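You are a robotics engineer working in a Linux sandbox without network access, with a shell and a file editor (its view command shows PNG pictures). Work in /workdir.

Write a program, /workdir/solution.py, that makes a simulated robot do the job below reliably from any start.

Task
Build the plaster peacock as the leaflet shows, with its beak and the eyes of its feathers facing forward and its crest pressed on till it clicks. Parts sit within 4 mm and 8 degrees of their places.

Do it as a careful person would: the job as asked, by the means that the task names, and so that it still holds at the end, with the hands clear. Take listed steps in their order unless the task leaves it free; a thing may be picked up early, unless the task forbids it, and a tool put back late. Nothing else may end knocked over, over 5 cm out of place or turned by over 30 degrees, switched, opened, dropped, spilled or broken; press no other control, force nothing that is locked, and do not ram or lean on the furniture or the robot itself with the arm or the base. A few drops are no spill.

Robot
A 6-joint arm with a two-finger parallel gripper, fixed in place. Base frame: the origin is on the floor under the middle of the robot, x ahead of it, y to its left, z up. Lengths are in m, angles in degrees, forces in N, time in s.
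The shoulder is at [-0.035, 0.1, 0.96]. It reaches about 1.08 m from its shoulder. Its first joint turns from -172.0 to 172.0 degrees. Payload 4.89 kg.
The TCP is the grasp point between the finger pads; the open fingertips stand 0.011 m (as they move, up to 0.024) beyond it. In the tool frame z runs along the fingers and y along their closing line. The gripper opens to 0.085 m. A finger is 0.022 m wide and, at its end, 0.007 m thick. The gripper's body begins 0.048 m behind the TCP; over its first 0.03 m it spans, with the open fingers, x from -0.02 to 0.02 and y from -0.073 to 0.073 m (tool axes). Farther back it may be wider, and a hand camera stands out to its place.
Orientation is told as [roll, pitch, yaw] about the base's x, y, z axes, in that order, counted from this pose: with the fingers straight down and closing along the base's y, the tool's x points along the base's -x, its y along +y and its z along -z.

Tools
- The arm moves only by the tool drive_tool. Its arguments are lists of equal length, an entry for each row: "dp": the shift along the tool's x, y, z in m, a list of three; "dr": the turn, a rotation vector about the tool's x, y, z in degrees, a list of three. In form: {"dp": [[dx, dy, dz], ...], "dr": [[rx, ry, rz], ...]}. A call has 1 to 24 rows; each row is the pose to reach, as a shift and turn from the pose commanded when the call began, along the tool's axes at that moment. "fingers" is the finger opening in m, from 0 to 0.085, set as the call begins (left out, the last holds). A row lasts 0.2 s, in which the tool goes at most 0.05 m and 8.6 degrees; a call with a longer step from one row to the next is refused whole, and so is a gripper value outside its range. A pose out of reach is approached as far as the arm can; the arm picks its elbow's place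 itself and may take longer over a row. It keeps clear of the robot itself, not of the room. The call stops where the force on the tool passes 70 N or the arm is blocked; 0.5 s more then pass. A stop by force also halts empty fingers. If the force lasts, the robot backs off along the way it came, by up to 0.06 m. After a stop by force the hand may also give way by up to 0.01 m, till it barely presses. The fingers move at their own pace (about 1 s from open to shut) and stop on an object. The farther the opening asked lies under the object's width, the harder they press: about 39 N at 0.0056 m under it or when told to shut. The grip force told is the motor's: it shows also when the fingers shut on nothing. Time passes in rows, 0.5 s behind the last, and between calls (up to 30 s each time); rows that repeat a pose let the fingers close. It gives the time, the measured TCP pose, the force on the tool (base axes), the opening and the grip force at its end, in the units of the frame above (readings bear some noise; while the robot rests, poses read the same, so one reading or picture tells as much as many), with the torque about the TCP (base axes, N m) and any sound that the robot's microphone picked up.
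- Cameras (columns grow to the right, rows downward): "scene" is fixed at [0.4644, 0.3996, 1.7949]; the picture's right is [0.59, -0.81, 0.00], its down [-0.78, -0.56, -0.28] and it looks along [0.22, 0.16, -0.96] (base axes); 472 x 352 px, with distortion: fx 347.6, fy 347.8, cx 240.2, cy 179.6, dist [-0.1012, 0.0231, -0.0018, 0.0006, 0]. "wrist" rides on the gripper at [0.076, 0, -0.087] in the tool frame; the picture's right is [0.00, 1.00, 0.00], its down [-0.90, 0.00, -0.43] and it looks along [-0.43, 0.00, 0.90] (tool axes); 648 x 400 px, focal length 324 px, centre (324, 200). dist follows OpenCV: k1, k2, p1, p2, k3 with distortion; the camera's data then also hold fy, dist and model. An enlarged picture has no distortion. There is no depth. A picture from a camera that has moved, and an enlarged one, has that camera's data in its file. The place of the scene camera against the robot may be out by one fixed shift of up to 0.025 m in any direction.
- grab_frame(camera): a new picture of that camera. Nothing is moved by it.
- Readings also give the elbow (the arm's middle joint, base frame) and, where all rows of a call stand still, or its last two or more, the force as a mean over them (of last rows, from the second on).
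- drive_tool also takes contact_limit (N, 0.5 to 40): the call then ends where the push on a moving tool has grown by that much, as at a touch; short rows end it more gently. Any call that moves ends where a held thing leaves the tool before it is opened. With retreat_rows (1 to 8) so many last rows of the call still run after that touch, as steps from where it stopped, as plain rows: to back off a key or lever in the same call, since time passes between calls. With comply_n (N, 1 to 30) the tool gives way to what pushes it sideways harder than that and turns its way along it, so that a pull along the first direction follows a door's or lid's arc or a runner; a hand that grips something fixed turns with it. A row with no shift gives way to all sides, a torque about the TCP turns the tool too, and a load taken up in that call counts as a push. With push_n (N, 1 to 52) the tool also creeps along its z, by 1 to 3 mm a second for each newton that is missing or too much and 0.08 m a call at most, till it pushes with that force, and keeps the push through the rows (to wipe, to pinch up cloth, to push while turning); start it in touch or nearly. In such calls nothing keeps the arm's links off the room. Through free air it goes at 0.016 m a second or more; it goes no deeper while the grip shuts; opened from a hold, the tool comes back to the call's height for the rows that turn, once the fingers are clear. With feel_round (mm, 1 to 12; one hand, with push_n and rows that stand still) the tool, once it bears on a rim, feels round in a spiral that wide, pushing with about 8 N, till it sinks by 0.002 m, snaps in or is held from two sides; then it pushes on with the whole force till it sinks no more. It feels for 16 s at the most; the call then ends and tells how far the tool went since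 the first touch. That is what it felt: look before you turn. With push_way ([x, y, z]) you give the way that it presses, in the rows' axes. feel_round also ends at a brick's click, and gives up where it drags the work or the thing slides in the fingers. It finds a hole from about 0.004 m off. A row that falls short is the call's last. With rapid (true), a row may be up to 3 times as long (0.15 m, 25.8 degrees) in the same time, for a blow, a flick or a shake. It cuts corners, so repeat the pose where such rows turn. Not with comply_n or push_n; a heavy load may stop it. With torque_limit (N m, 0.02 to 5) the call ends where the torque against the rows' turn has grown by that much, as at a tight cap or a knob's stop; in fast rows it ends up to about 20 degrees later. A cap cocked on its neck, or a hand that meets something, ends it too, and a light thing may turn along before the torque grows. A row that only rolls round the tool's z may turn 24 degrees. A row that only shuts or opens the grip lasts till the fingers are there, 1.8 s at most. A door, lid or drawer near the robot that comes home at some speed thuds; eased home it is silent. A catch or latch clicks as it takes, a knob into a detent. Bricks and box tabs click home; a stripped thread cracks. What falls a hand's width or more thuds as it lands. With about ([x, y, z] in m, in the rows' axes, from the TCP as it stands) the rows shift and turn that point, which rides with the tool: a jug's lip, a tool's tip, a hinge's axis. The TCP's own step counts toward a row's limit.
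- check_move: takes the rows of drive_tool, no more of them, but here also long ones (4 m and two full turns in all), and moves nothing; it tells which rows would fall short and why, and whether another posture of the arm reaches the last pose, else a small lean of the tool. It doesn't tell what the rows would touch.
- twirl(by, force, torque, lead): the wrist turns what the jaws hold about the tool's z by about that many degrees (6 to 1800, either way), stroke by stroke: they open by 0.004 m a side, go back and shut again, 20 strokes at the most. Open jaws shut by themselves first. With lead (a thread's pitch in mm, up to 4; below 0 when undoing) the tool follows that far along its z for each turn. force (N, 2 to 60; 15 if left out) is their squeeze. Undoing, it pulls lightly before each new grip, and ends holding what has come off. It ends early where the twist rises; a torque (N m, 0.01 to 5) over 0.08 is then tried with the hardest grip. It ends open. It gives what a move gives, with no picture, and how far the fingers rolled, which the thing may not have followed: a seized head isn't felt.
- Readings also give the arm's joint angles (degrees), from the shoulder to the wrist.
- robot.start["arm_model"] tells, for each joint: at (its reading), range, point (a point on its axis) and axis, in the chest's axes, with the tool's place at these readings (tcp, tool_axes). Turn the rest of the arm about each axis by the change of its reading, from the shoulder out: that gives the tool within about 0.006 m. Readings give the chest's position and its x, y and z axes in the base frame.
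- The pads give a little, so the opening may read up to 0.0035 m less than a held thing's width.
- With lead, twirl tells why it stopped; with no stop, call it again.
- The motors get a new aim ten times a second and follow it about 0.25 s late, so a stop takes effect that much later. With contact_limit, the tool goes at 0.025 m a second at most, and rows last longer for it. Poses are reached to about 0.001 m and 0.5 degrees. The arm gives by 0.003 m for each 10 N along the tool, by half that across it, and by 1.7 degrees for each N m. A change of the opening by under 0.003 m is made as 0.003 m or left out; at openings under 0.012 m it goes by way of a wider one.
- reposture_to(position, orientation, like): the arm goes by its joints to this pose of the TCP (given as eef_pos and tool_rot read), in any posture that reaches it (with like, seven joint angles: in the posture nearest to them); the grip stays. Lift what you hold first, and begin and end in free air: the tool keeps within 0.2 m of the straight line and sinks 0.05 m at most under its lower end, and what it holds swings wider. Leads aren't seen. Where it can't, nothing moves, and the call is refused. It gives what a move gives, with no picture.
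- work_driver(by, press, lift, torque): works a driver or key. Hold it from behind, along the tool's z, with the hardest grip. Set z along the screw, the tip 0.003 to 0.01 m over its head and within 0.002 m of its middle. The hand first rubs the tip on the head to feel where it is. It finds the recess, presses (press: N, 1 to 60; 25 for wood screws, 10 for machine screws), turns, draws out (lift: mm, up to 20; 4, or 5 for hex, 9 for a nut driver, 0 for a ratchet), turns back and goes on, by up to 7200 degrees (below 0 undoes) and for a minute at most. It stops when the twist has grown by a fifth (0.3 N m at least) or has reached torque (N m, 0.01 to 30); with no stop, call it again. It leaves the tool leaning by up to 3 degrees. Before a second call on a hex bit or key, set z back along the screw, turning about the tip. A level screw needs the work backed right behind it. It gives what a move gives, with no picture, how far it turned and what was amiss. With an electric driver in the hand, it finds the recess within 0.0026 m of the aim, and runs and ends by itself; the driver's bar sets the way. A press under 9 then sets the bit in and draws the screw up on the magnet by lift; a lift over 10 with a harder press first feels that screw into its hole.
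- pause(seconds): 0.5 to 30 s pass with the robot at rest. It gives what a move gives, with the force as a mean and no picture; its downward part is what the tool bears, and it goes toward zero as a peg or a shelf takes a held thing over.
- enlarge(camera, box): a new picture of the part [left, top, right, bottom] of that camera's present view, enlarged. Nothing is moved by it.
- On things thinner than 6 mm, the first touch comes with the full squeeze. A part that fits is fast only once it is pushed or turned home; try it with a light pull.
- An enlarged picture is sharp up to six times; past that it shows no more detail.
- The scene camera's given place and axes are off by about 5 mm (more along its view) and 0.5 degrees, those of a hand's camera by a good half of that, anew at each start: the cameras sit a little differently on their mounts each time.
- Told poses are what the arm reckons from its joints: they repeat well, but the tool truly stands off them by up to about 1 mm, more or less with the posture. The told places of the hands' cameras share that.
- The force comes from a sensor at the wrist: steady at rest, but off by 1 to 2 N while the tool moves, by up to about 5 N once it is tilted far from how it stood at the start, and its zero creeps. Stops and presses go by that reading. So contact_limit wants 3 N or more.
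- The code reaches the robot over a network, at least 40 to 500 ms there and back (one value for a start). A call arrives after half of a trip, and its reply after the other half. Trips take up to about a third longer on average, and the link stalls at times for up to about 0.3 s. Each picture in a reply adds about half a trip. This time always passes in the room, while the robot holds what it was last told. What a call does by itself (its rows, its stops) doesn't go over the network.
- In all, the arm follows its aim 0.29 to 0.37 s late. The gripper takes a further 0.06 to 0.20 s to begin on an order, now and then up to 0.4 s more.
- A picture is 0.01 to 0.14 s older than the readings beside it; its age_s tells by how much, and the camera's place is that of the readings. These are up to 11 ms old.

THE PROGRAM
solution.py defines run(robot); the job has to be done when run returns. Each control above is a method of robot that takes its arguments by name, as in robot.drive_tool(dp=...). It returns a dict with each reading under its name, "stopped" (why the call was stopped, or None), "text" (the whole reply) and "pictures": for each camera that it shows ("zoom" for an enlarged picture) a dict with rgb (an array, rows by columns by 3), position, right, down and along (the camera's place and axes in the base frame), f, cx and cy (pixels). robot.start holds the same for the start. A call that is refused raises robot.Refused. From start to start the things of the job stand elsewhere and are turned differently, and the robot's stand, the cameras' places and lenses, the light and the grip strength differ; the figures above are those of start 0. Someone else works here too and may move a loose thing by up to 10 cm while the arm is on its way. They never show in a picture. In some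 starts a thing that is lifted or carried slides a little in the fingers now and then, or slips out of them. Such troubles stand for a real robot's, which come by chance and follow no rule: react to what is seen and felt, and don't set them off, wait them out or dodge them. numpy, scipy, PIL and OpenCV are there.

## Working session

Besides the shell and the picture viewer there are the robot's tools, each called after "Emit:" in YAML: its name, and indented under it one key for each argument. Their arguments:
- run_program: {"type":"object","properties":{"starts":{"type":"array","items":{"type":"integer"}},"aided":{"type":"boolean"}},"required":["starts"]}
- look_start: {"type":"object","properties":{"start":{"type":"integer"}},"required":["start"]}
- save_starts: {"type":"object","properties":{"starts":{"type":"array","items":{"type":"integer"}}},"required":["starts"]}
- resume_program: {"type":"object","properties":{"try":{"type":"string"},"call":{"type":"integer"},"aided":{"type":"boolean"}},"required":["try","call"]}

Start 0 reads:
clock: 0.0
eef_pos: [0.3885, 0.4966, 1.0506]
tool_rot: [0.0, 0.0, 0.1]
force: [0.0, 0.0, 0.0]
ft_torque: [0.0, 0.0, 0.0]
gripper_width: 0.0852
finger_force: 0.1
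joint angles: [43.5, 13.1, 0.0, 88.8, 102.0, 90.0, 43.4]
elbow: [0.1249, 0.071, 1.3739]
chest position: [-0.0001, -0.0001, 0.9601]
chest axes: [[1.0, 0.0004, 0.0], [-0.0004, 1.0, 0.0], [0.0, 0.0, 1.0]]
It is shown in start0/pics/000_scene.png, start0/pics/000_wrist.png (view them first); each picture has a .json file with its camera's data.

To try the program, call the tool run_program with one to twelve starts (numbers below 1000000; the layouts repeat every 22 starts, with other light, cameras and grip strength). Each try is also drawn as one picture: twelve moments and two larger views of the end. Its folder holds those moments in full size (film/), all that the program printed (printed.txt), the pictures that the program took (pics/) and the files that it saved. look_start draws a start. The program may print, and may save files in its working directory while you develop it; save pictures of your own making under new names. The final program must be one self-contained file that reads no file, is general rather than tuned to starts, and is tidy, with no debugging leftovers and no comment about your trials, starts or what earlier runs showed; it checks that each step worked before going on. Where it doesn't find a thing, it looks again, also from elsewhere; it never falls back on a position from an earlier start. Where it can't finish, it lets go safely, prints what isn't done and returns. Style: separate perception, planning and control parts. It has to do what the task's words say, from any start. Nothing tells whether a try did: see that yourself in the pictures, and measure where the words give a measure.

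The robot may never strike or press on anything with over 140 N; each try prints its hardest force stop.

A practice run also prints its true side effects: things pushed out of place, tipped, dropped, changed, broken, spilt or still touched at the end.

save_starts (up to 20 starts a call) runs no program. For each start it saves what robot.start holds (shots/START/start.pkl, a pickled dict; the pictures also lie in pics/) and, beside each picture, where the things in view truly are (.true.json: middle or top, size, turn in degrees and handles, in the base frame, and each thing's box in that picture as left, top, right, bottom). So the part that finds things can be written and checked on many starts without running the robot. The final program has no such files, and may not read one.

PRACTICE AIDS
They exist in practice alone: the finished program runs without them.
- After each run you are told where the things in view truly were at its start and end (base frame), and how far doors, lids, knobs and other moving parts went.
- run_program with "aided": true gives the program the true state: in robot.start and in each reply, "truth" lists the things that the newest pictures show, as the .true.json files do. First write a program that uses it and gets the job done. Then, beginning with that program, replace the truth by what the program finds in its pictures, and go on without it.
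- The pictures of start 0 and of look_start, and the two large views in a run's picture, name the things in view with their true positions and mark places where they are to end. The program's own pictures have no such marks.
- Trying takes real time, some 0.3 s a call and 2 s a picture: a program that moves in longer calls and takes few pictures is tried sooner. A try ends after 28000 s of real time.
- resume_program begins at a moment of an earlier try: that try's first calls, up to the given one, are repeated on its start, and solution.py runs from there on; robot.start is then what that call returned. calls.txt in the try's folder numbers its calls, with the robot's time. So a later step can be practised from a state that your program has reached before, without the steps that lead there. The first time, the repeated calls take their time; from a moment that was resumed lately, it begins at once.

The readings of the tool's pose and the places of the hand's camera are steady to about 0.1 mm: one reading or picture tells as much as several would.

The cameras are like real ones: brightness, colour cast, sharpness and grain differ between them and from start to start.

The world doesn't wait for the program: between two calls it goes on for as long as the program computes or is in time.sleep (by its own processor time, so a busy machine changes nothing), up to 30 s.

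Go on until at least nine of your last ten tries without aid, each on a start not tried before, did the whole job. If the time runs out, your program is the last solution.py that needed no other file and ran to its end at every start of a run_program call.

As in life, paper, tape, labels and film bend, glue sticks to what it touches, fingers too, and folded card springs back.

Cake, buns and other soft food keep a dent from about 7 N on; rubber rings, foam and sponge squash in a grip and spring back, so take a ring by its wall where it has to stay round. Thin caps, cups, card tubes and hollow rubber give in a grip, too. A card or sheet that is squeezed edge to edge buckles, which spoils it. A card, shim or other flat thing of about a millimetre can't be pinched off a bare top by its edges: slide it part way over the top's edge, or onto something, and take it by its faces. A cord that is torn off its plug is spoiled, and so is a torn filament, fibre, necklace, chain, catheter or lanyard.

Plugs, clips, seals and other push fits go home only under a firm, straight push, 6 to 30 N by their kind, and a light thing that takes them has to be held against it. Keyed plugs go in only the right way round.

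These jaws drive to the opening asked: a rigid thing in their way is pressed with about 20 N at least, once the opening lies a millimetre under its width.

```bash
cd /workdir; ls -laR . | head -50; cat start0/pics/*.json; nproc; python3 -c "import cv2, scipy, numpy; print(cv2.__version__, scipy.__version__, numpy.__version__)"; python3 --version
```

```text
.:
total 16
drwxr-xr-x  4 agent agent 4096 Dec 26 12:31 .
drwxr-xr-x 22 root  root  4096 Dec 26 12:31 ..
drwxr-xr-x  2 agent agent 4096 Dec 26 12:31 pics
drwxr-xr-x  3 agent agent 4096 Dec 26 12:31 start0

./pics:
total 8
drwxr-xr-x 2 agent agent 4096 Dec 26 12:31 .
drwxr-xr-x 4 agent agent 4096 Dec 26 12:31 ..

./start0:
total 12
drwxr-xr-x 3 agent agent 4096 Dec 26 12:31 .
drwxr-xr-x 4 agent agent 4096 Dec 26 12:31 ..
drwxr-xr-x 2 agent agent 4096 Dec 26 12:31 pics

./start0/pics:
total 560
drwxr-xr-x 2 agent agent   4096 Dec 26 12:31 .
drwxr-xr-x 3 agent agent   4096 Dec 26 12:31 ..
-rw-r--r-- 1 agent agent    277 Jan  1  1970 000_scene.json
-rw-r--r-- 1 agent agent 231277 Jan  1  1970 000_scene.png
-rw-r--r-- 1 agent agent    193 Jan  1  1970 000_wrist.json
-rw-r--r-- 1 agent agent 323554 Jan  1  1970 000_wrist.png
{"position": [0.4644, 0.3996, 1.7949], "right": [0.5862, -0.8101, 0.0], "down": [-0.7784, -0.5633, -0.2773], "along": [0.2246, 0.1626, -0.9608], "f": 347.6, "cx": 240.2, "cy": 179.6, "fy": 347.8, "dist": [-0.1012, 0.0231, -0.0018, 0.0006, 0], "model": "radial", "age_s": 0.026}{"position": [0.3124, 0.497, 1.1371], "right": [-0.0012, 1.0, 0.0002], "down": [0.9024, 0.0009, 0.4308], "along": [0.4308, 0.0007, -0.9024], "f": 323.6, "cx": 324.0, "cy": 200.0, "age_s": 0.02}2
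4.12.0 1.16.1 2.3.5
Python 3.13.15
```

View /workdir/start0/pics/000_scene.png

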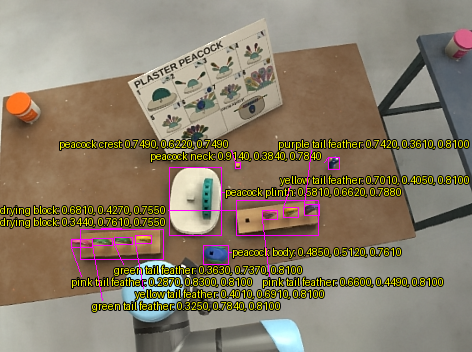

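View /workdir/start0/pics/000_wrist.png

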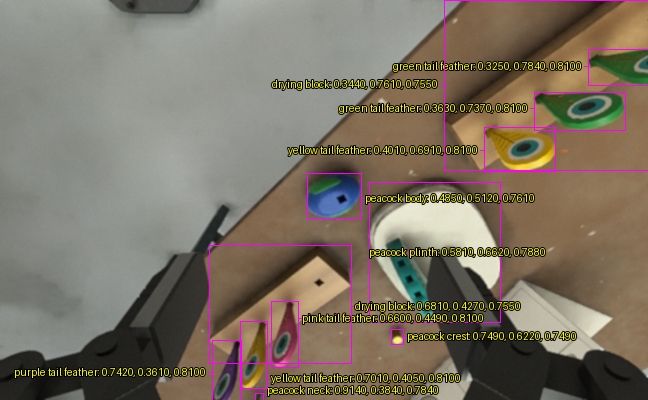

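Emit:
save_starts:
  starts: [0,1,2,3,4,5,6,7,8,9,10,11,12,13,14,15,16,17,18,19]

```text
shots/0: start.pkl, pics/000_scene.true.json, pics/000_wrist.true.json
shots/1: start.pkl, pics/000_scene.true.json, pics/000_wrist.true.json
shots/2: start.pkl, pics/000_scene.true.json, pics/000_wrist.true.json
shots/3: start.pkl, pics/000_scene.true.json, pics/000_wrist.true.json
shots/4: start.pkl, pics/000_scene.true.json, pics/000_wrist.true.json
shots/5: start.pkl, pics/000_scene.true.json, pics/000_wrist.true.json
shots/6: start.pkl, pics/000_scene.true.json, pics/000_wrist.true.json
shots/7: start.pkl, pics/000_scene.true.json, pics/000_wrist.true.json
shots/8: start.pkl, pics/000_scene.true.json, pics/000_wrist.true.json
shots/9: start.pkl, pics/000_scene.true.json, pics/000_wrist.true.json
shots/10: start.pkl, pics/000_scene.true.json, pics/000_wrist.true.json
shots/11: start.pkl, pics/000_scene.true.json, pics/000_wrist.true.json
shots/12: start.pkl, pics/000_scene.true.json, pics/000_wrist.true.json
shots/13: start.pkl, pics/000_scene.true.json, pics/000_wrist.true.json
shots/14: start.pkl, pics/000_scene.true.json, pics/000_wrist.true.json
shots/15: start.pkl, pics/000_scene.true.json, pics/000_wrist.true.json
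shots/16: start.pkl, pics/000_scene.true.json, pics/000_wrist.true.json
shots/17: start.pkl, pics/000_scene.true.json, pics/000_wrist.true.json
shots/18: start.pkl, pics/000_scene.true.json, pics/000_wrist.true.json
shots/19: start.pkl, pics/000_scene.true.json, pics/000_wrist.true.json
```

Emit:
save_starts:
  starts: [20,21,22,23]

```text
shots/20: start.pkl, pics/000_scene.true.json, pics/000_wrist.true.json
shots/21: start.pkl, pics/000_scene.true.json, pics/000_wrist.true.json
shots/22: start.pkl, pics/000_scene.true.json, pics/000_wrist.true.json
shots/23: start.pkl, pics/000_scene.true.json, pics/000_wrist.true.json
```

```bash
cd /workdir; ls -R shots/0; cat shots/0/pics/000_scene.true.json; echo; python3 -c "
import pickle
d=pickle.load(open('shots/0/start.pkl','rb'))
for k,v in d.items():
    if k=='pictures':
        for c,p in v.items(): print(c,{a:(b if a!='rgb' else b.shape) for a,b in p.items()})
    else: print(k,':',v)
"
```

```text
shots/0:
pics
start.pkl

shots/0/pics:
000_scene.json
000_scene.png
000_scene.true.json
000_wrist.json
000_wrist.png
000_wrist.true.json
{"time_s": 0.0, "things": [{"name": "peacock plinth", "centre": [0.581, 0.662, 0.788], "size": [0.211, 0.156, 0.096], "yaw": -147.0, "tilt": 0, "foot_top_z": [0.74, 0.836], "box": [169, 167, 221, 235]}, {"name": "peacock body", "centre": [0.485, 0.512, 0.761], "size": [0.05, 0.074, 0.043], "yaw": -152.0, "tilt": 0, "foot_top_z": [0.74, 0.783], "box": [203, 245, 228, 264]}, {"name": "peacock neck", "centre": [0.914, 0.384, 0.784], "size": [0.021, 0.033, 0.089], "yaw": -160.0, "tilt": 0, "foot_top_z": [0.74, 0.829], "box": [328, 157, 339, 169]}, {"name": "green tail feather", "centre": [0.363, 0.737, 0.81], "size": [0.041, 0.008, 0.12], "yaw": -51.0, "tilt": 0, "foot_top_z": [0.75, 0.87],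 "box": [114, 237, 132, 244]}, {"name": "yellow tail feather", "centre": [0.701, 0.405, 0.81], "size": [0.041, 0.008, 0.12], "yaw": -47.0, "tilt": 0, "foot_top_z": [0.75, 0.87], "box": [283, 207, 298, 217]}, {"name": "pink tail feather", "centre": [0.287, 0.83, 0.81], "size": [0.041, 0.008, 0.12], "yaw": -51.0, "tilt": 0, "foot_top_z": [0.75, 0.87], "box": [71, 239, 92, 247]}, {"name": "purple tail feather", "centre": [0.742, 0.361, 0.81], "size": [0.041, 0.008, 0.12], "yaw": -47.0, "tilt": 0, "foot_top_z": [0.75, 0.87], "box": [304, 204, 319, 215]}, {"name": "pink tail feather", "centre": [0.66, 0.449, 0.81], "size": [0.041, 0.008, 0.12], "yaw": -47.0, "tilt": 0, "foot_top_z": [0.75, 0.87], "box": [262, 210, 277, 219]}, {"name": "yellow tail feather", "centre": [0.401, 0.691, 0.81], "size": [0.041, 0.008, 0.12], "yaw": -51.0, "tilt": 0, "foot_top_z": [0.75, 0.87], "box": [135, 235, 151, 243]}, {"name": "green tail feather", "centre": [0.325, 0.784, 0.81], "size": [0.041, 0.008, 0.12], "yaw": -51.0, "tilt": 0, "foot_top_z": [0.75, 0.87], "box": [92, 238, 112, 245]}, {"name": "peacock crest", "centre": [0.749, 0.622, 0.749], "size": [0.019, 0.019, 0.019], "yaw": 162.0, "tilt": 0, "foot_top_z": [0.74, 0.759], "box": [235, 162, 240, 168]}, {"name": "drying block", "centre": [0.344, 0.761, 0.755], "size": [0.24, 0.07, 0.03], "yaw": -51.0, "tilt": 0, "foot_top_z": [0.74, 0.77], "box": [80, 229, 163, 259]}, {"name": "drying block", "centre": [0.681, 0.427, 0.755], "size": [0.24, 0.07, 0.03], "yaw": -47.0, "tilt": 0, "foot_top_z": [0.74, 0.77], "box": [236, 200, 318, 235]}]}
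stopped : None
text : clock: 0.0
eef_pos: [0.3885, 0.4966, 1.0506]
tool_rot: [0.0, 0.0, 0.1]
force: [0.0, 0.0, 0.0]
ft_torque: [0.0, 0.0, 0.0]
gripper_width: 0.0852
finger_force: 0.1
joint angles: [43.5, 13.1, 0.0, 88.8, 102.0, 90.0, 43.4]
elbow: [0.1249, 0.071, 1.3739]
chest position: [-0.0001, -0.0001, 0.9601]
chest axes: [[1.0, 0.0004, 0.0], [-0.0004, 1.0, 0.0], [0.0, 0.0, 1.0]]
clock : 0.0
eef_pos : [0.3885, 0.4966, 1.0506]
tool_rot : [0.0, 0.0, 0.1]
force : [0.0, 0.0, 0.0]
ft_torque : [0.0, 0.0, 0.0]
gripper_width : 0.0852
finger_force : 0.1
joint angles : [43.5, 13.1, 0.0, 88.8, 102.0, 90.0, 43.4]
elbow : [0.1249, 0.071, 1.3739]
chest position : [-0.0001, -0.0001, 0.9601]
chest axes : [[1.0, 0.0004, 0.0], [-0.0004, 1.0, 0.0], [0.0, 0.0, 1.0]]
scene {'position': array([0.4644, 0.3996, 1.7949]), 'right': array([ 0.5862, -0.8101,  0.    ]), 'down': array([-0.7784, -0.5633, -0.2773]), 'along': array([ 0.2246,  0.1626, -0.9608]), 'f': 347.6, 'cx': 240.2, 'cy': 179.6, 'fy': 347.8, 'dist': array([-0.1012,  0.0231, -0.0018,  0.0006,  0.    ]), 'model': 'radial', 'age_s': 0.026, 'rgb': (352, 472, 3)}
wrist {'position': array([0.3124, 0.497 , 1.1371]), 'right': array([-1.2e-03,  1.0e+00,  2.0e-04]), 'down': array([9.024e-01, 9.000e-04, 4.308e-01]), 'along': array([ 4.308e-01,  7.000e-04, -9.024e-01]), 'f': 323.6, 'cx': 324.0, 'cy': 200.0, 'age_s': 0.02, 'rgb': (400, 648, 3)}
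arm_model : {'at': [43.48, 13.11, 0.0, 88.84, 101.97, 89.99, 43.39], 'range': [[-170.0, 170.0], [-95.0, 112.0], [0.0, 0.0], [2.0, 164.0], [-66.0, 273.0], [-170.0, 170.0], [-175.0, 175.0]], 'point': [[0.06, 0.0, 0.0], [-0.0349, 0.1001, 0.0], [-0.0349, 0.1001, 0.0], [0.1251, 0.0714, 0.4139], [0.4034, 0.3353, 0.3327], [0.3161, 0.4274, 0.3327], [0.3886, 0.4963, 0.2327]], 'axis': [[0.0, 0.0, 1.0], [-0.688, 0.7257, 0.0], [0.0, 0.0, 0.0], [-0.688, 0.7257, 0.0], [0.688, -0.7257, 0.0], [-0.7257, -0.688, -0.0002], [0.0, 0.0003, -1.0]], 'slides': [False, False, False, False, False, False, False], 'tcp': [0.3886, 0.4963, 0.0907], 'tool_axes': [[-1.0, -0.0016, 0.0], [-0.0016, 1.0, 0.0003], [0.0, 0.0003, -1.0]]}
```

```bash
cd /workdir; cat > mont.py <<'E'
import cv2,sys,numpy as np,pickle
def mont(ims,cols):
    h=max(i.shape[0] for i in ims);w=max(i.shape[1] for i in ims)
    rows=(len(ims)+cols-1)//cols
    o=np.zeros((rows*h,cols*w,3),np.uint8)
    for k,i in enumerate(ims):
        o[k//cols*h:k//cols*h+i.shape[0],k%cols*w:k%cols*w+i.shape[1]]=i
    return o
E
python3 -c "
from mont import *
for part in range(2):
    ims=[]
    for s in range(12*part,12*part+12):
        d=pickle.load(open(f'shots/{s}/start.pkl','rb'))
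        im=d['pictures']['scene']['rgb'][:,:,::-1].copy()
        cv2.putText(im,str(s),(5,20),0,0.7,(0,0,255),2)
        ims.append(im)
    cv2.imwrite(f'm{part}.png',mont(ims,4))
for s in range(24):
    d=pickle.load(open(f'shots/{s}/start.pkl','rb'))
    print(s,d['eef_pos'],d['tool_rot'],d['pictures']['scene']['position'],d['pictures']['scene']['f'],d['pictures']['scene']['rgb'].shape,d['pictures']['wrist']['f'],d['chest position'],d['arm_model']['point'][1])
"
```

```text
0 [0.3885, 0.4966, 1.0506] [0.0, 0.0, 0.1] [0.4644 0.3996 1.7949] 347.6 (352, 472, 3) 323.6 [-0.0001, -0.0001, 0.9601] [-0.0349, 0.1001, 0.0]
1 [0.5419, 0.2598, 1.0536] [0.0, 0.0, 0.0] [0.2502 0.4163 1.7377] 325.0 (352, 472, 3) 323.6 [-0.0001, 0.0002, 0.96] [0.0262, 0.1338, 0.0]
2 [0.2716, 0.3915, 1.0064] [0.1, -0.1, 0.0] [-0.0394  0.5986  1.6365] 371.9 (352, 472, 3) 323.6 [-0.0003, -0.0001, 0.9599] [-0.036, 0.0991, 0.0]
3 [0.2448, 0.4801, 1.0086] [0.0, 0.0, 0.0] [0.352  0.2862 1.7337] 347.4 (352, 472, 3) 323.6 [0.0001, 0.0, 0.9601] [-0.0514, 0.0815, 0.0]
4 [0.529, 0.1854, 0.9928] [0.1, 0.0, 0.1] [0.164  0.3138 1.7118] 367.4 (352, 472, 3) 323.6 [-0.0001, -0.0, 0.9602] [0.0454, 0.1372, 0.0]
5 [0.5997, 0.0547, 1.0729] [0.0, 0.0, 0.1] [0.2356 0.4156 1.8501] 359.4 (352, 472, 3) 323.6 [0.0001, -0.0, 0.9602] [0.0805, 0.1365, 0.0]
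6 [0.2149, 0.4994, 1.0902] [0.0, 0.0, 0.0] [0.4144 0.379  1.7628] 386.9 (352, 472, 3) 323.6 [-0.0001, 0.0002, 0.9602] [-0.0569, 0.0733, 0.0]
7 [0.3616, 0.4875, 1.0788] [0.1, 0.0, 0.0] [ 0.6807 -0.2298  1.8345] 431.2 (352, 472, 3) 323.6 [-0.0002, 0.0001, 0.9599] [-0.0371, 0.098, 0.0]
8 [0.4771, 0.4176, 0.9937] [0.1, 0.0, 0.0] [0.3432 0.4474 1.7333] 343.3 (352, 472, 3) 323.6 [0.0001, -0.0001, 0.9601] [-0.0129, 0.1172, 0.0]
9 [0.5602, 0.2978, 1.0807] [0.0, -0.1, 0.1] [0.4349 0.3354 1.73  ] 315.5 (352, 472, 3) 323.6 [-0.0, 0.0001, 0.9599] [0.0186, 0.1316, 0.0]
10 [0.3336, 0.345, 1.087] [0.0, 0.0, 0.1] [0.3789 0.4045 1.7591] 377.3 (352, 472, 3) 323.6 [-0.0, -0.0002, 0.96] [-0.0169, 0.1146, 0.0]
11 [0.5365, 0.1621, 1.023] [0.2, 0.0, 0.1] [1.1026 0.0883 1.5402] 390.7 (352, 472, 3) 323.6 [0.0001, 0.0001, 0.9601] [0.0522, 0.1378, 0.0]
12 [0.4146, 0.2037, 1.0941] [0.0, -0.1, -0.3] [0.2714 0.3711 1.7509] 349.9 (352, 472, 3) 323.6 [0.0002, 0.0001, 0.96] [0.0343, 0.1356, 0.0]
13 [0.0707, 0.569, 1.0673] [-0.1, 0.0, 0.0] [0.3378 0.3238 1.8171] 349.9 (352, 472, 3) 323.6 [0.0001, 0.0, 0.96] [-0.0735, 0.035, 0.0]
14 [0.6157, 0.1452, 1.0882] [0.0, 0.0, 0.0] [-0.0158  0.6695  2.1326] 422.9 (352, 472, 3) 323.6 [-0.0001, 0.0, 0.9601] [0.0573, 0.138, 0.0]
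15 [0.5416, 0.146, 1.0671] [0.0, -0.1, 0.0] [0.3387 0.2896 1.7231] 334.6 (352, 472, 3) 323.6 [-0.0002, 0.0, 0.9598] [0.0565, 0.138, 0.0]
16 [0.6024, 0.0378, 1.0463] [0.0, 0.0, 0.1] [0.142  0.5165 1.7924] 326.0 (352, 472, 3) 323.6 [0.0, -0.0002, 0.96] [0.0847, 0.1358, 0.0]
17 [0.561, -0.0047, 1.0905] [0.0, 0.0, 0.1] [0.4808 0.2978 1.8727] 352.6 (352, 472, 3) 323.6 [0.0002, -0.0, 0.9601] [0.0982, 0.1326, 0.0]
18 [0.5116, -0.0093, 0.9941] [0.0, 0.0, 0.1] [0.3361 0.5126 1.9071] 406.7 (352, 472, 3) 323.6 [0.0002, 0.0002, 0.96] [0.1037, 0.1309, 0.0]
19 [0.4579, 0.2106, 1.0574] [-0.1, 0.1, 0.1] [0.3086 0.2934 1.7846] 340.7 (352, 472, 3) 323.6 [-0.0, 0.0001, 0.96] [0.0346, 0.1356, 0.0]
20 [0.1188, 0.4548, 1.0789] [0.0, 0.1, 0.0] [0.262  0.3168 1.7176] 387.1 (352, 472, 3) 323.6 [0.0003, 0.0002, 0.96] [-0.0657, 0.057, 0.0]
21 [0.0895, 0.5487, 1.0109] [0.0, 0.0, 0.0] [0.349  0.3224 1.7905] 352.4 (352, 472, 3) 323.6 [0.0001, 0.0, 0.9598] [-0.0718, 0.0408, 0.0]
22 [0.4079, 0.2851, 1.0132] [0.0, 0.1, 0.1] [0.655  0.1231 2.0878] 431.2 (352, 472, 3) 323.6 [0.0001, -0.0001, 0.9601] [0.0085, 0.128, 0.0]
23 [0.12, 0.4207, 1.0116] [0.1, 0.0, 0.0] [0.4298 0.4476 1.7784] 318.9 (352, 472, 3) 323.6 [-0.0, -0.0001, 0.96] [-0.0635, 0.0616, 0.0]
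```

View /workdir/m0.png

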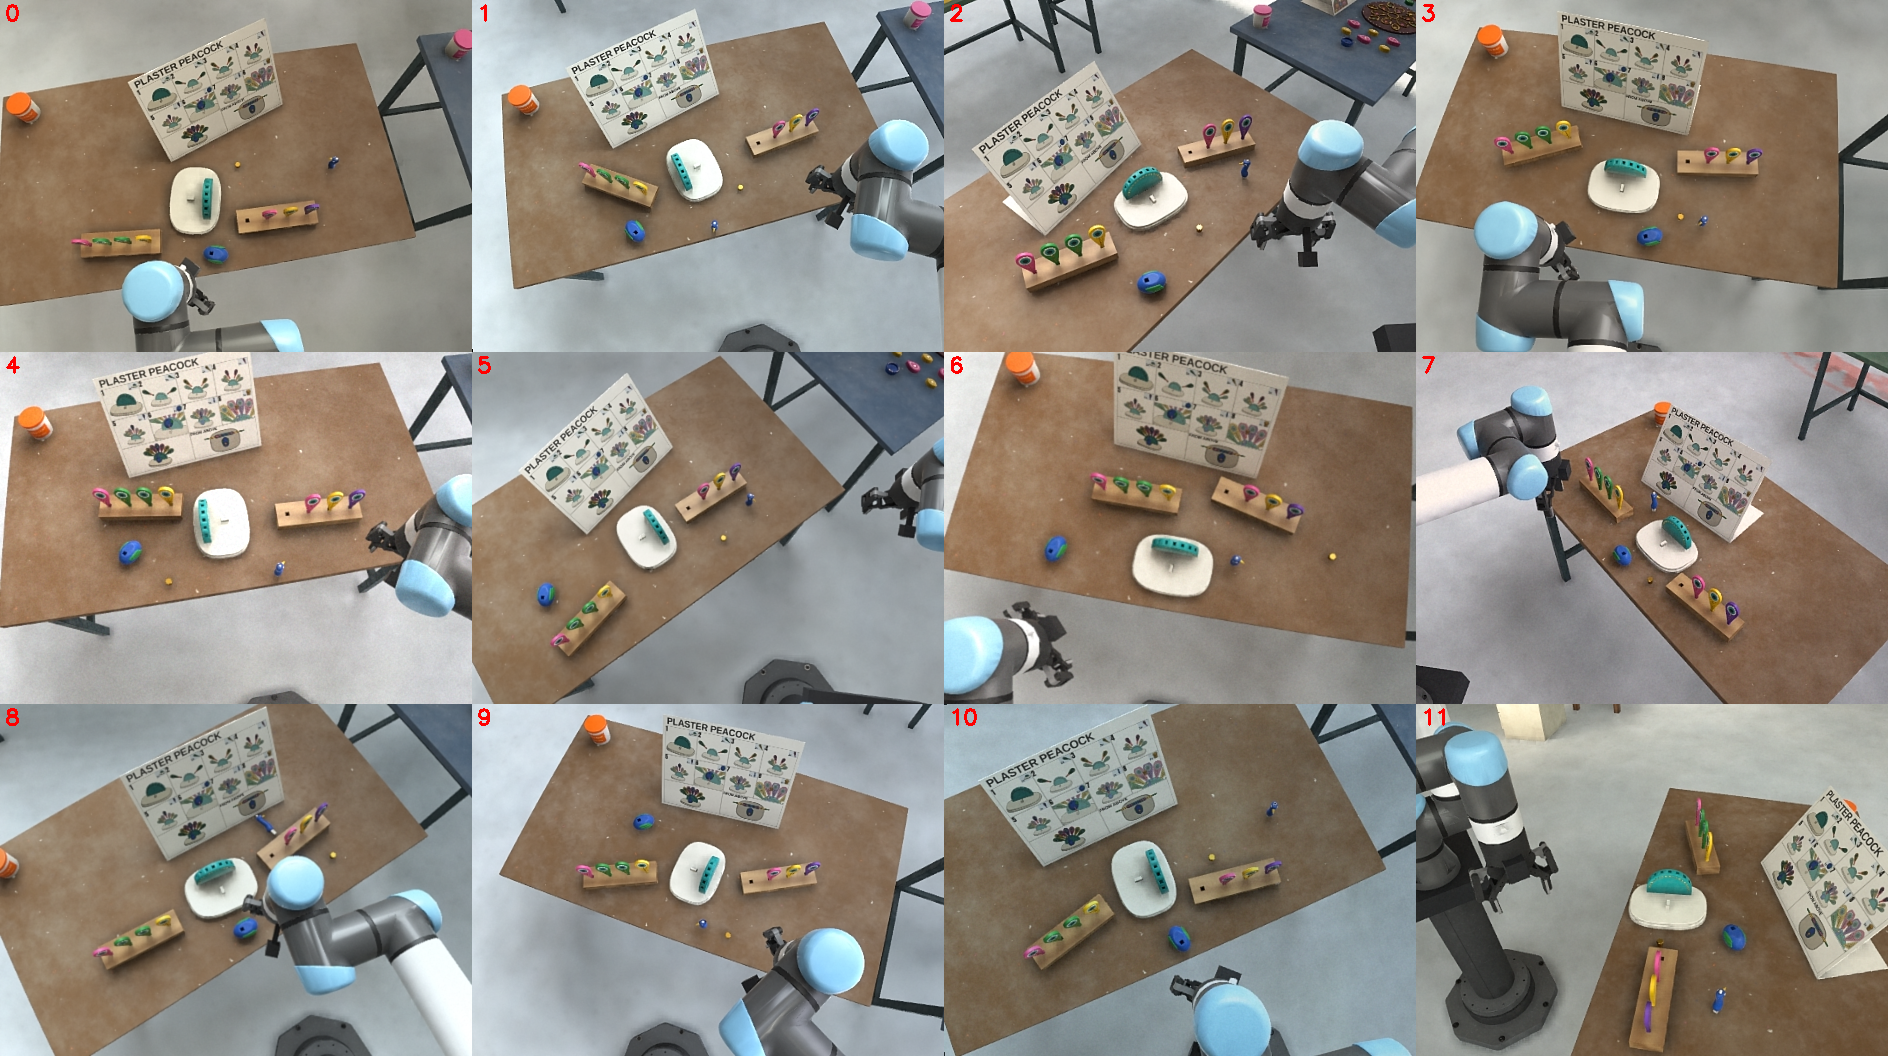

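View /workdir/m1.png

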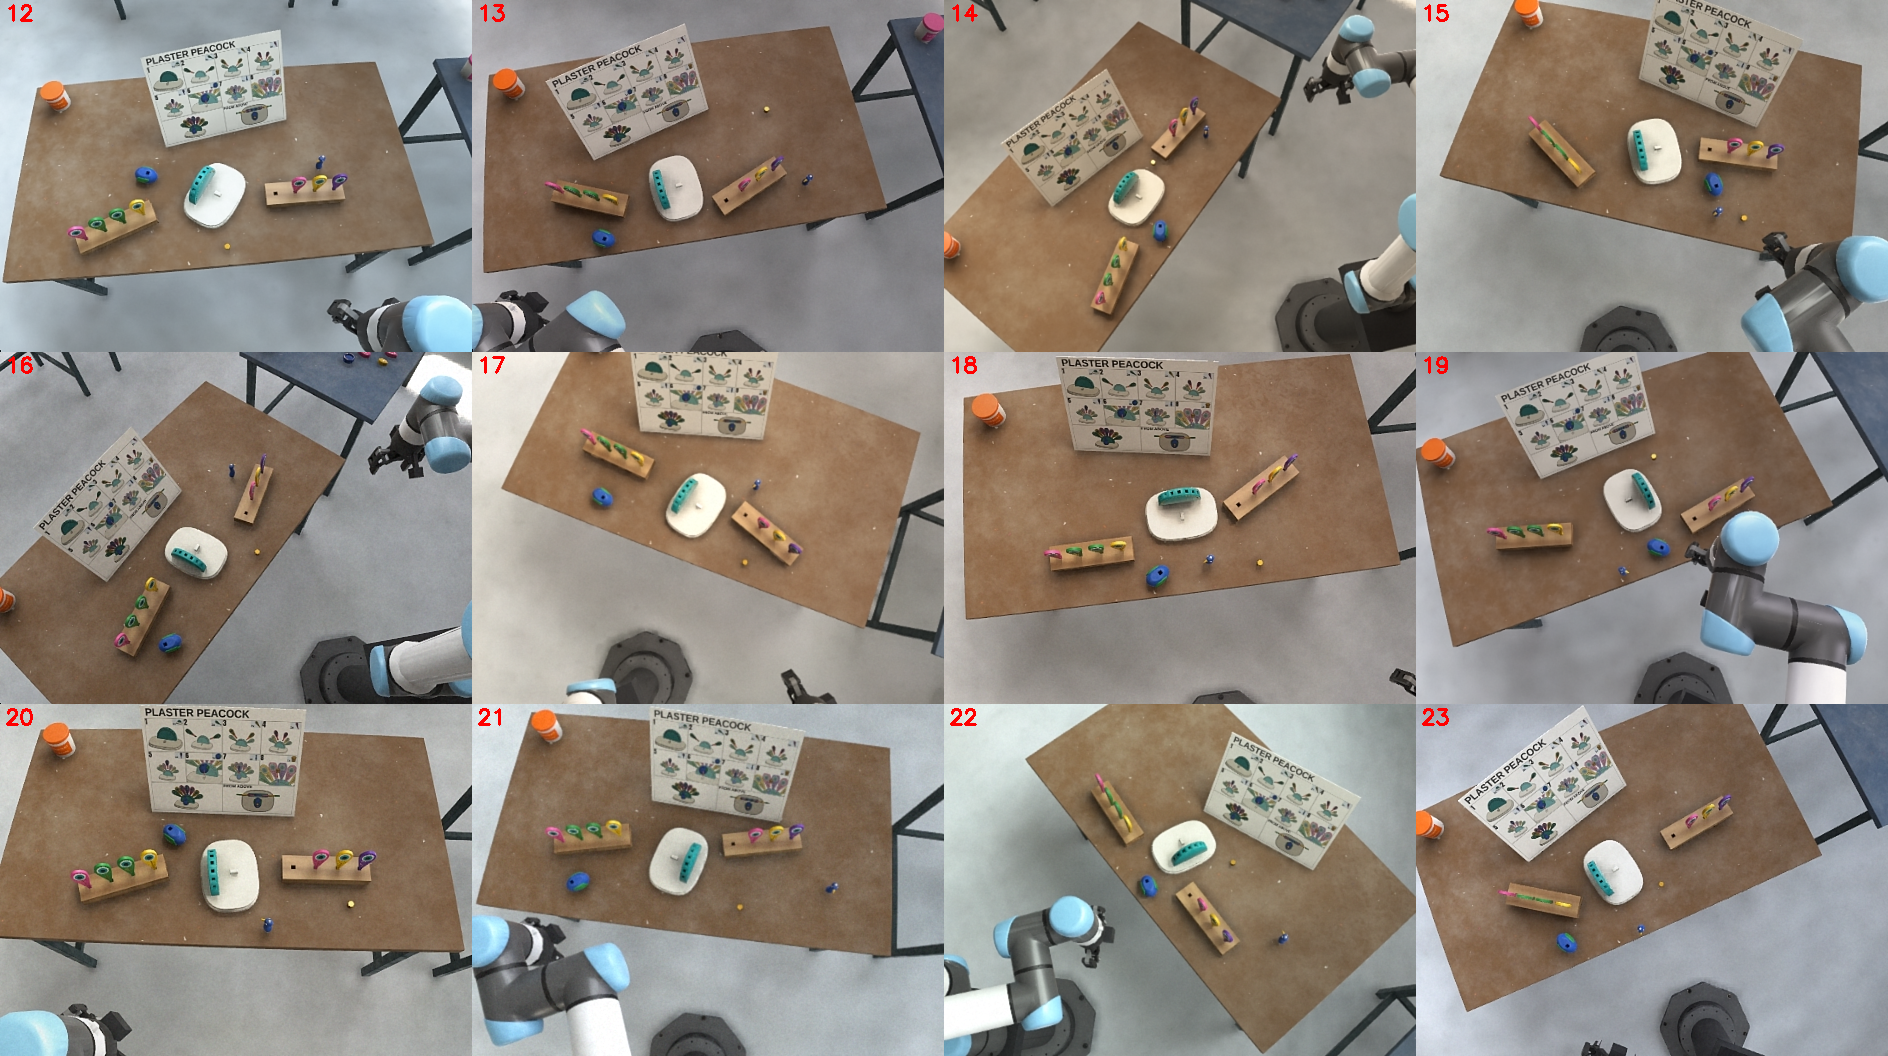

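```bash
cd /workdir; python3 -c "
import json,math
for s in range(24):
    t=json.load(open(f'shots/{s}/pics/000_scene.true.json'))['things']
    out=[]
    for o in t:
        if 'feather' in o['name']: continue
        c=o['centre']
        out.append('%s(%.2f,%.2f r%.2f y%d%s)'%(o['name'].split()[-1],c[0],c[1],math.hypot(c[0]-.06,c[1]),o['yaw'],' t%d'%o['tilt'] if o['tilt'] else ''))
    print(s,' '.join(out), t[0]['foot_top_z'], set(tuple(o['size']) for o in t) if s<3 else len(t))
"
```

```text
0 plinth(0.58,0.66 r0.84 y-147) body(0.48,0.51 r0.67 y-152) neck(0.91,0.38 r0.94 y-160) crest(0.75,0.62 r0.93 y162) block(0.34,0.76 r0.81 y-51) block(0.68,0.43 r0.75 y-47) [0.74, 0.836] {(0.211, 0.156, 0.096), (0.019, 0.019, 0.019), (0.041, 0.008, 0.12), (0.021, 0.033, 0.089), (0.05, 0.074, 0.043), (0.24, 0.07, 0.03)}
1 plinth(0.54,0.64 r0.79 y55) body(0.27,0.69 r0.72 y-19) neck(0.40,0.48 r0.59 y-66) crest(0.56,0.47 r0.69 y68) block(0.79,0.44 r0.85 y-38) [0.74, 0.836] {(0.211, 0.156, 0.096), (0.019, 0.019, 0.019), (0.041, 0.008, 0.12), (0.021, 0.033, 0.089), (0.05, 0.074, 0.043), (0.24, 0.07, 0.03)}
2 plinth(0.55,0.68 r0.84 y-55) body(0.29,0.67 r0.71 y-163) neck(0.63,0.41 r0.70 y-179) crest(0.45,0.54 r0.67 y-47) [0.74, 0.836] {(0.211, 0.156, 0.096), (0.019, 0.019, 0.019), (0.041, 0.008, 0.12), (0.021, 0.033, 0.089), (0.05, 0.074, 0.043)}
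3 plinth(0.46,0.60 r0.72 y-45) body(0.43,0.43 r0.57 y-113) neck(0.57,0.38 r0.64 y-83) crest(0.54,0.43 r0.64 y-114) [0.74, 0.836] 11
4 plinth(0.46,0.60 r0.72 y43) body(0.24,0.75 r0.77 y-91) neck(0.43,0.38 r0.54 y86) crest(0.24,0.61 r0.64 y65) block(0.64,0.39 r0.70 y-48) [0.74, 0.836] 12
5 plinth(0.54,0.67 r0.83 y-137) body(0.31,0.94 r0.97 y-81) neck(0.70,0.36 r0.73 y-35) crest(0.57,0.43 r0.67 y-33) [0.74, 0.836] 11
6 plinth(0.48,0.54 r0.68 y-46) body(0.25,0.75 r0.78 y-62) neck(0.62,0.44 r0.71 y26) crest(0.84,0.31 r0.84 y90) [0.74, 0.836] 11
7 plinth(0.64,0.64 r0.86 y-45) body(0.50,0.58 r0.73 y36) neck(0.58,0.80 r0.95 y75) crest(0.60,0.50 r0.74 y-144) [0.74, 0.836] 11
8 plinth(0.57,0.57 r0.77 y-54) body(0.47,0.48 r0.63 y-139) neck(0.80,0.48 r0.88 y149 t91) crest(0.74,0.27 r0.73 y-104) block(0.77,0.39 r0.81 y-38) block(0.37,0.76 r0.82 y-50) [0.74, 0.836] 13
9 plinth(0.52,0.65 r0.80 y-139) body(0.43,0.90 r0.97 y-95) neck(0.46,0.49 r0.63 y-100) crest(0.52,0.43 r0.63 y-168) block(0.75,0.52 r0.86 y-17) [0.74, 0.836] 12
10 plinth(0.53,0.60 r0.76 y-137) body(0.42,0.44 r0.57 y-35) neck(0.83,0.34 r0.84 y-78) crest(0.66,0.44 r0.74 y-21) block(0.61,0.36 r0.66 y-54) [0.74, 0.836] 12
11 plinth(0.49,0.52 r0.68 y52) body(0.68,0.59 r0.86 y-100) neck(0.80,0.44 r0.87 y-161) crest(0.59,0.43 r0.68 y-129) block(0.71,0.34 r0.73 y-42) [0.74, 0.836] 12
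12 plinth(0.54,0.69 r0.84 y12) body(0.45,0.89 r0.97 y28) neck(0.82,0.49 r0.90 y-109) crest(0.44,0.55 r0.67 y-1) [0.74, 0.836] 11
13 plinth(0.50,0.59 r0.74 y53) body(0.24,0.67 r0.70 y18) neck(0.75,0.27 r0.74 y-110) crest(0.90,0.51 r0.98 y162) [0.74, 0.836] 11
14 plinth(0.53,0.76 r0.89 y-43) body(0.39,0.70 r0.77 y78) neck(0.72,0.48 r0.81 y-110) crest(0.65,0.68 r0.90 y-8) [0.74, 0.836] 11
15 plinth(0.52,0.58 r0.74 y70) body(0.61,0.40 r0.68 y-13) neck(0.56,0.32 r0.60 y-84) crest(0.63,0.27 r0.63 y-85) [0.74, 0.836] 11
16 plinth(0.54,0.62 r0.78 y55) body(0.25,0.72 r0.75 y-165) neck(0.83,0.45 r0.89 y36) crest(0.51,0.41 r0.61 y-75) [0.74, 0.836] 11
17 plinth(0.56,0.55 r0.74 y33) body(0.28,0.70 r0.73 y30) neck(0.75,0.52 r0.87 y-69) crest(0.62,0.32 r0.65 y168) [0.74, 0.836] 11
18 plinth(0.56,0.69 r0.85 y-44) body(0.38,0.62 r0.70 y76) neck(0.50,0.54 r0.69 y-110) crest(0.59,0.42 r0.67 y-18) [0.74, 0.836] 11
19 plinth(0.62,0.51 r0.76 y-127) body(0.51,0.37 r0.58 y3) neck(0.39,0.43 r0.54 y3) crest(0.79,0.51 r0.89 y-41) block(0.71,0.25 r0.70 y-35) [0.74, 0.836] 12
20 plinth(0.54,0.66 r0.81 y52) body(0.51,0.85 r0.96 y-171) neck(0.51,0.48 r0.65 y-160) crest(0.71,0.37 r0.75 y147) [0.74, 0.836] 11
21 plinth(0.45,0.63 r0.74 y-149) body(0.17,0.76 r0.77 y-98) neck(0.75,0.27 r0.74 y-50) crest(0.51,0.40 r0.60 y0) block(0.28,0.85 r0.88 y-32) [0.74, 0.836] 12
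22 plinth(0.58,0.66 r0.84 y-147) body(0.48,0.51 r0.67 y-152) neck(0.91,0.38 r0.94 y-160) crest(0.75,0.62 r0.93 y162) block(0.68,0.43 r0.75 y-47) [0.74, 0.836] 12
23 plinth(0.54,0.64 r0.79 y55) body(0.27,0.69 r0.72 y-19) neck(0.40,0.48 r0.59 y-66) crest(0.56,0.47 r0.69 y68) [0.74, 0.836] 11
```

```bash
cd /workdir; cat > solution.py <<'E'
import numpy as np, cv2
def run(robot):
    p=robot.start['pictures']['scene']
    r=robot.enlarge(camera='scene',box=[150,0,315,120])
    print(r['text'], r.keys(), {k:v for k,v in r['pictures']['zoom'].items() if k!='rgb'}, r['pictures']['zoom']['rgb'].shape)
    r=robot.enlarge(camera='scene',box=[145,0,230,65])
    r=robot.enlarge(camera='scene',box=[225,0,310,65])
    r=robot.enlarge(camera='scene',box=[145,50,230,115])
    r=robot.enlarge(camera='scene',box=[225,50,310,115])
    r=robot.enlarge(camera='scene',box=[150,110,280,220])
E
```

```text
(no output)
```

Emit:
run_program:
  starts: [20]

```text
start 20: the program ran to its end; ended at 1 s after 6 calls; force stops 0; side effects: none; picture: runs/003_start20/film.png
truly, at the start (base frame, m): peacock plinth middle [0.54, 0.655, 0.788], turned 52.0 degrees; peacock body middle [0.507, 0.849, 0.761], turned -171.0 degrees; peacock neck middle [0.505, 0.48, 0.784], turned -160.0 degrees; green tail feather middle [0.346, 0.827, 0.81], turned -26.0 degrees; yellow tail feather middle [0.761, 0.462, 0.81], turned -45.0 degrees; pink tail feather middle [0.238, 0.88, 0.81], turned -26.0 degrees; purple tail feather middle [0.803, 0.42, 0.81], turned -45.0 degrees; pink tail feather middle [0.718, 0.504, 0.81], turned -45.0 degrees; yellow tail feather middle [0.4, 0.801, 0.81], turned -26.0 degrees; green tail feather middle [0.292, 0.853, 0.81], turned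 -26.0 degrees; peacock crest middle [0.715, 0.37, 0.749], turned 147.0 degrees
truly, at the end (base frame, m): peacock plinth middle [0.54, 0.655, 0.788], turned 52.0 degrees; peacock body middle [0.507, 0.849, 0.761], turned -171.0 degrees; peacock neck middle [0.505, 0.48, 0.784], turned -160.0 degrees; green tail feather middle [0.346, 0.827, 0.81], turned -26.0 degrees; yellow tail feather middle [0.761, 0.462, 0.81], turned -45.0 degrees; pink tail feather middle [0.238, 0.88, 0.81], turned -26.0 degrees; purple tail feather middle [0.803, 0.42, 0.81], turned -45.0 degrees; pink tail feather middle [0.718, 0.504, 0.81], turned -45.0 degrees; yellow tail feather middle [0.4, 0.801, 0.81], turned -26.0 degrees; green tail feather middle [0.292, 0.853, 0.81], turned -26.0 degrees; peacock crest middle [0.715, 0.37, 0.749], turned 147.0 degrees
2.79 times; it has an f, cx and cy of its own dict_keys(['stopped', 'text', '2.79 times; it has an f, cx and cy of its own', 'pictures']) {'position': array([0.262 , 0.3168, 1.7176]), 'right': array([ 0.7326, -0.6806,  0.    ]), 'down': array([-0.6327, -0.681 , -0.3686]), 'along': array([ 0.2509,  0.2701, -0.9296]), 'f': 1080.4, 'cx': 258.3, 'cy': 515.3, 'age_s': 0.04} (351, 472, 3)
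```

```bash
cd /workdir; ls -R runs/003_start20; cat runs/003_start20/calls.txt; python3 -c "
from mont import *
import glob
f=sorted(glob.glob('runs/003_start20/pics/*zoom*.png'))
print(f)
ims=[cv2.resize(cv2.imread(x),None,fx=1.4,fy=1.4,interpolation=cv2.INTER_CUBIC) for x in f]
cv2.imwrite('m0.png',mont(ims,3))"
```

```text
runs/003_start20:
calls.txt
film
film.png
pics
printed.txt
solution.py

runs/003_start20/film:
00_0s.png
01_0s.png
02_0s.png
03_0s.png
04_0s.png
05_0s.png
06_1s.png
07_1s.png
08_1s.png
09_1s.png
10_1s.png
11_1s.png

runs/003_start20/pics:
000_scene.json
000_scene.png
000_wrist.json
000_wrist.png
001_zoom.json
001_zoom.png
002_zoom.json
002_zoom.png
003_zoom.json
003_zoom.png
004_zoom.json
004_zoom.png
005_zoom.json
005_zoom.png
006_zoom.json
006_zoom.png
1 0.1 s enlarge
2 0.3 s enlarge
3 0.6 s enlarge
4 0.9 s enlarge
5 1.1 s enlarge
6 1.3 s enlarge
['runs/003_start20/pics/001_zoom.png', 'runs/003_start20/pics/002_zoom.png', 'runs/003_start20/pics/003_zoom.png', 'runs/003_start20/pics/004_zoom.png', 'runs/003_start20/pics/005_zoom.png', 'runs/003_start20/pics/006_zoom.png']
```

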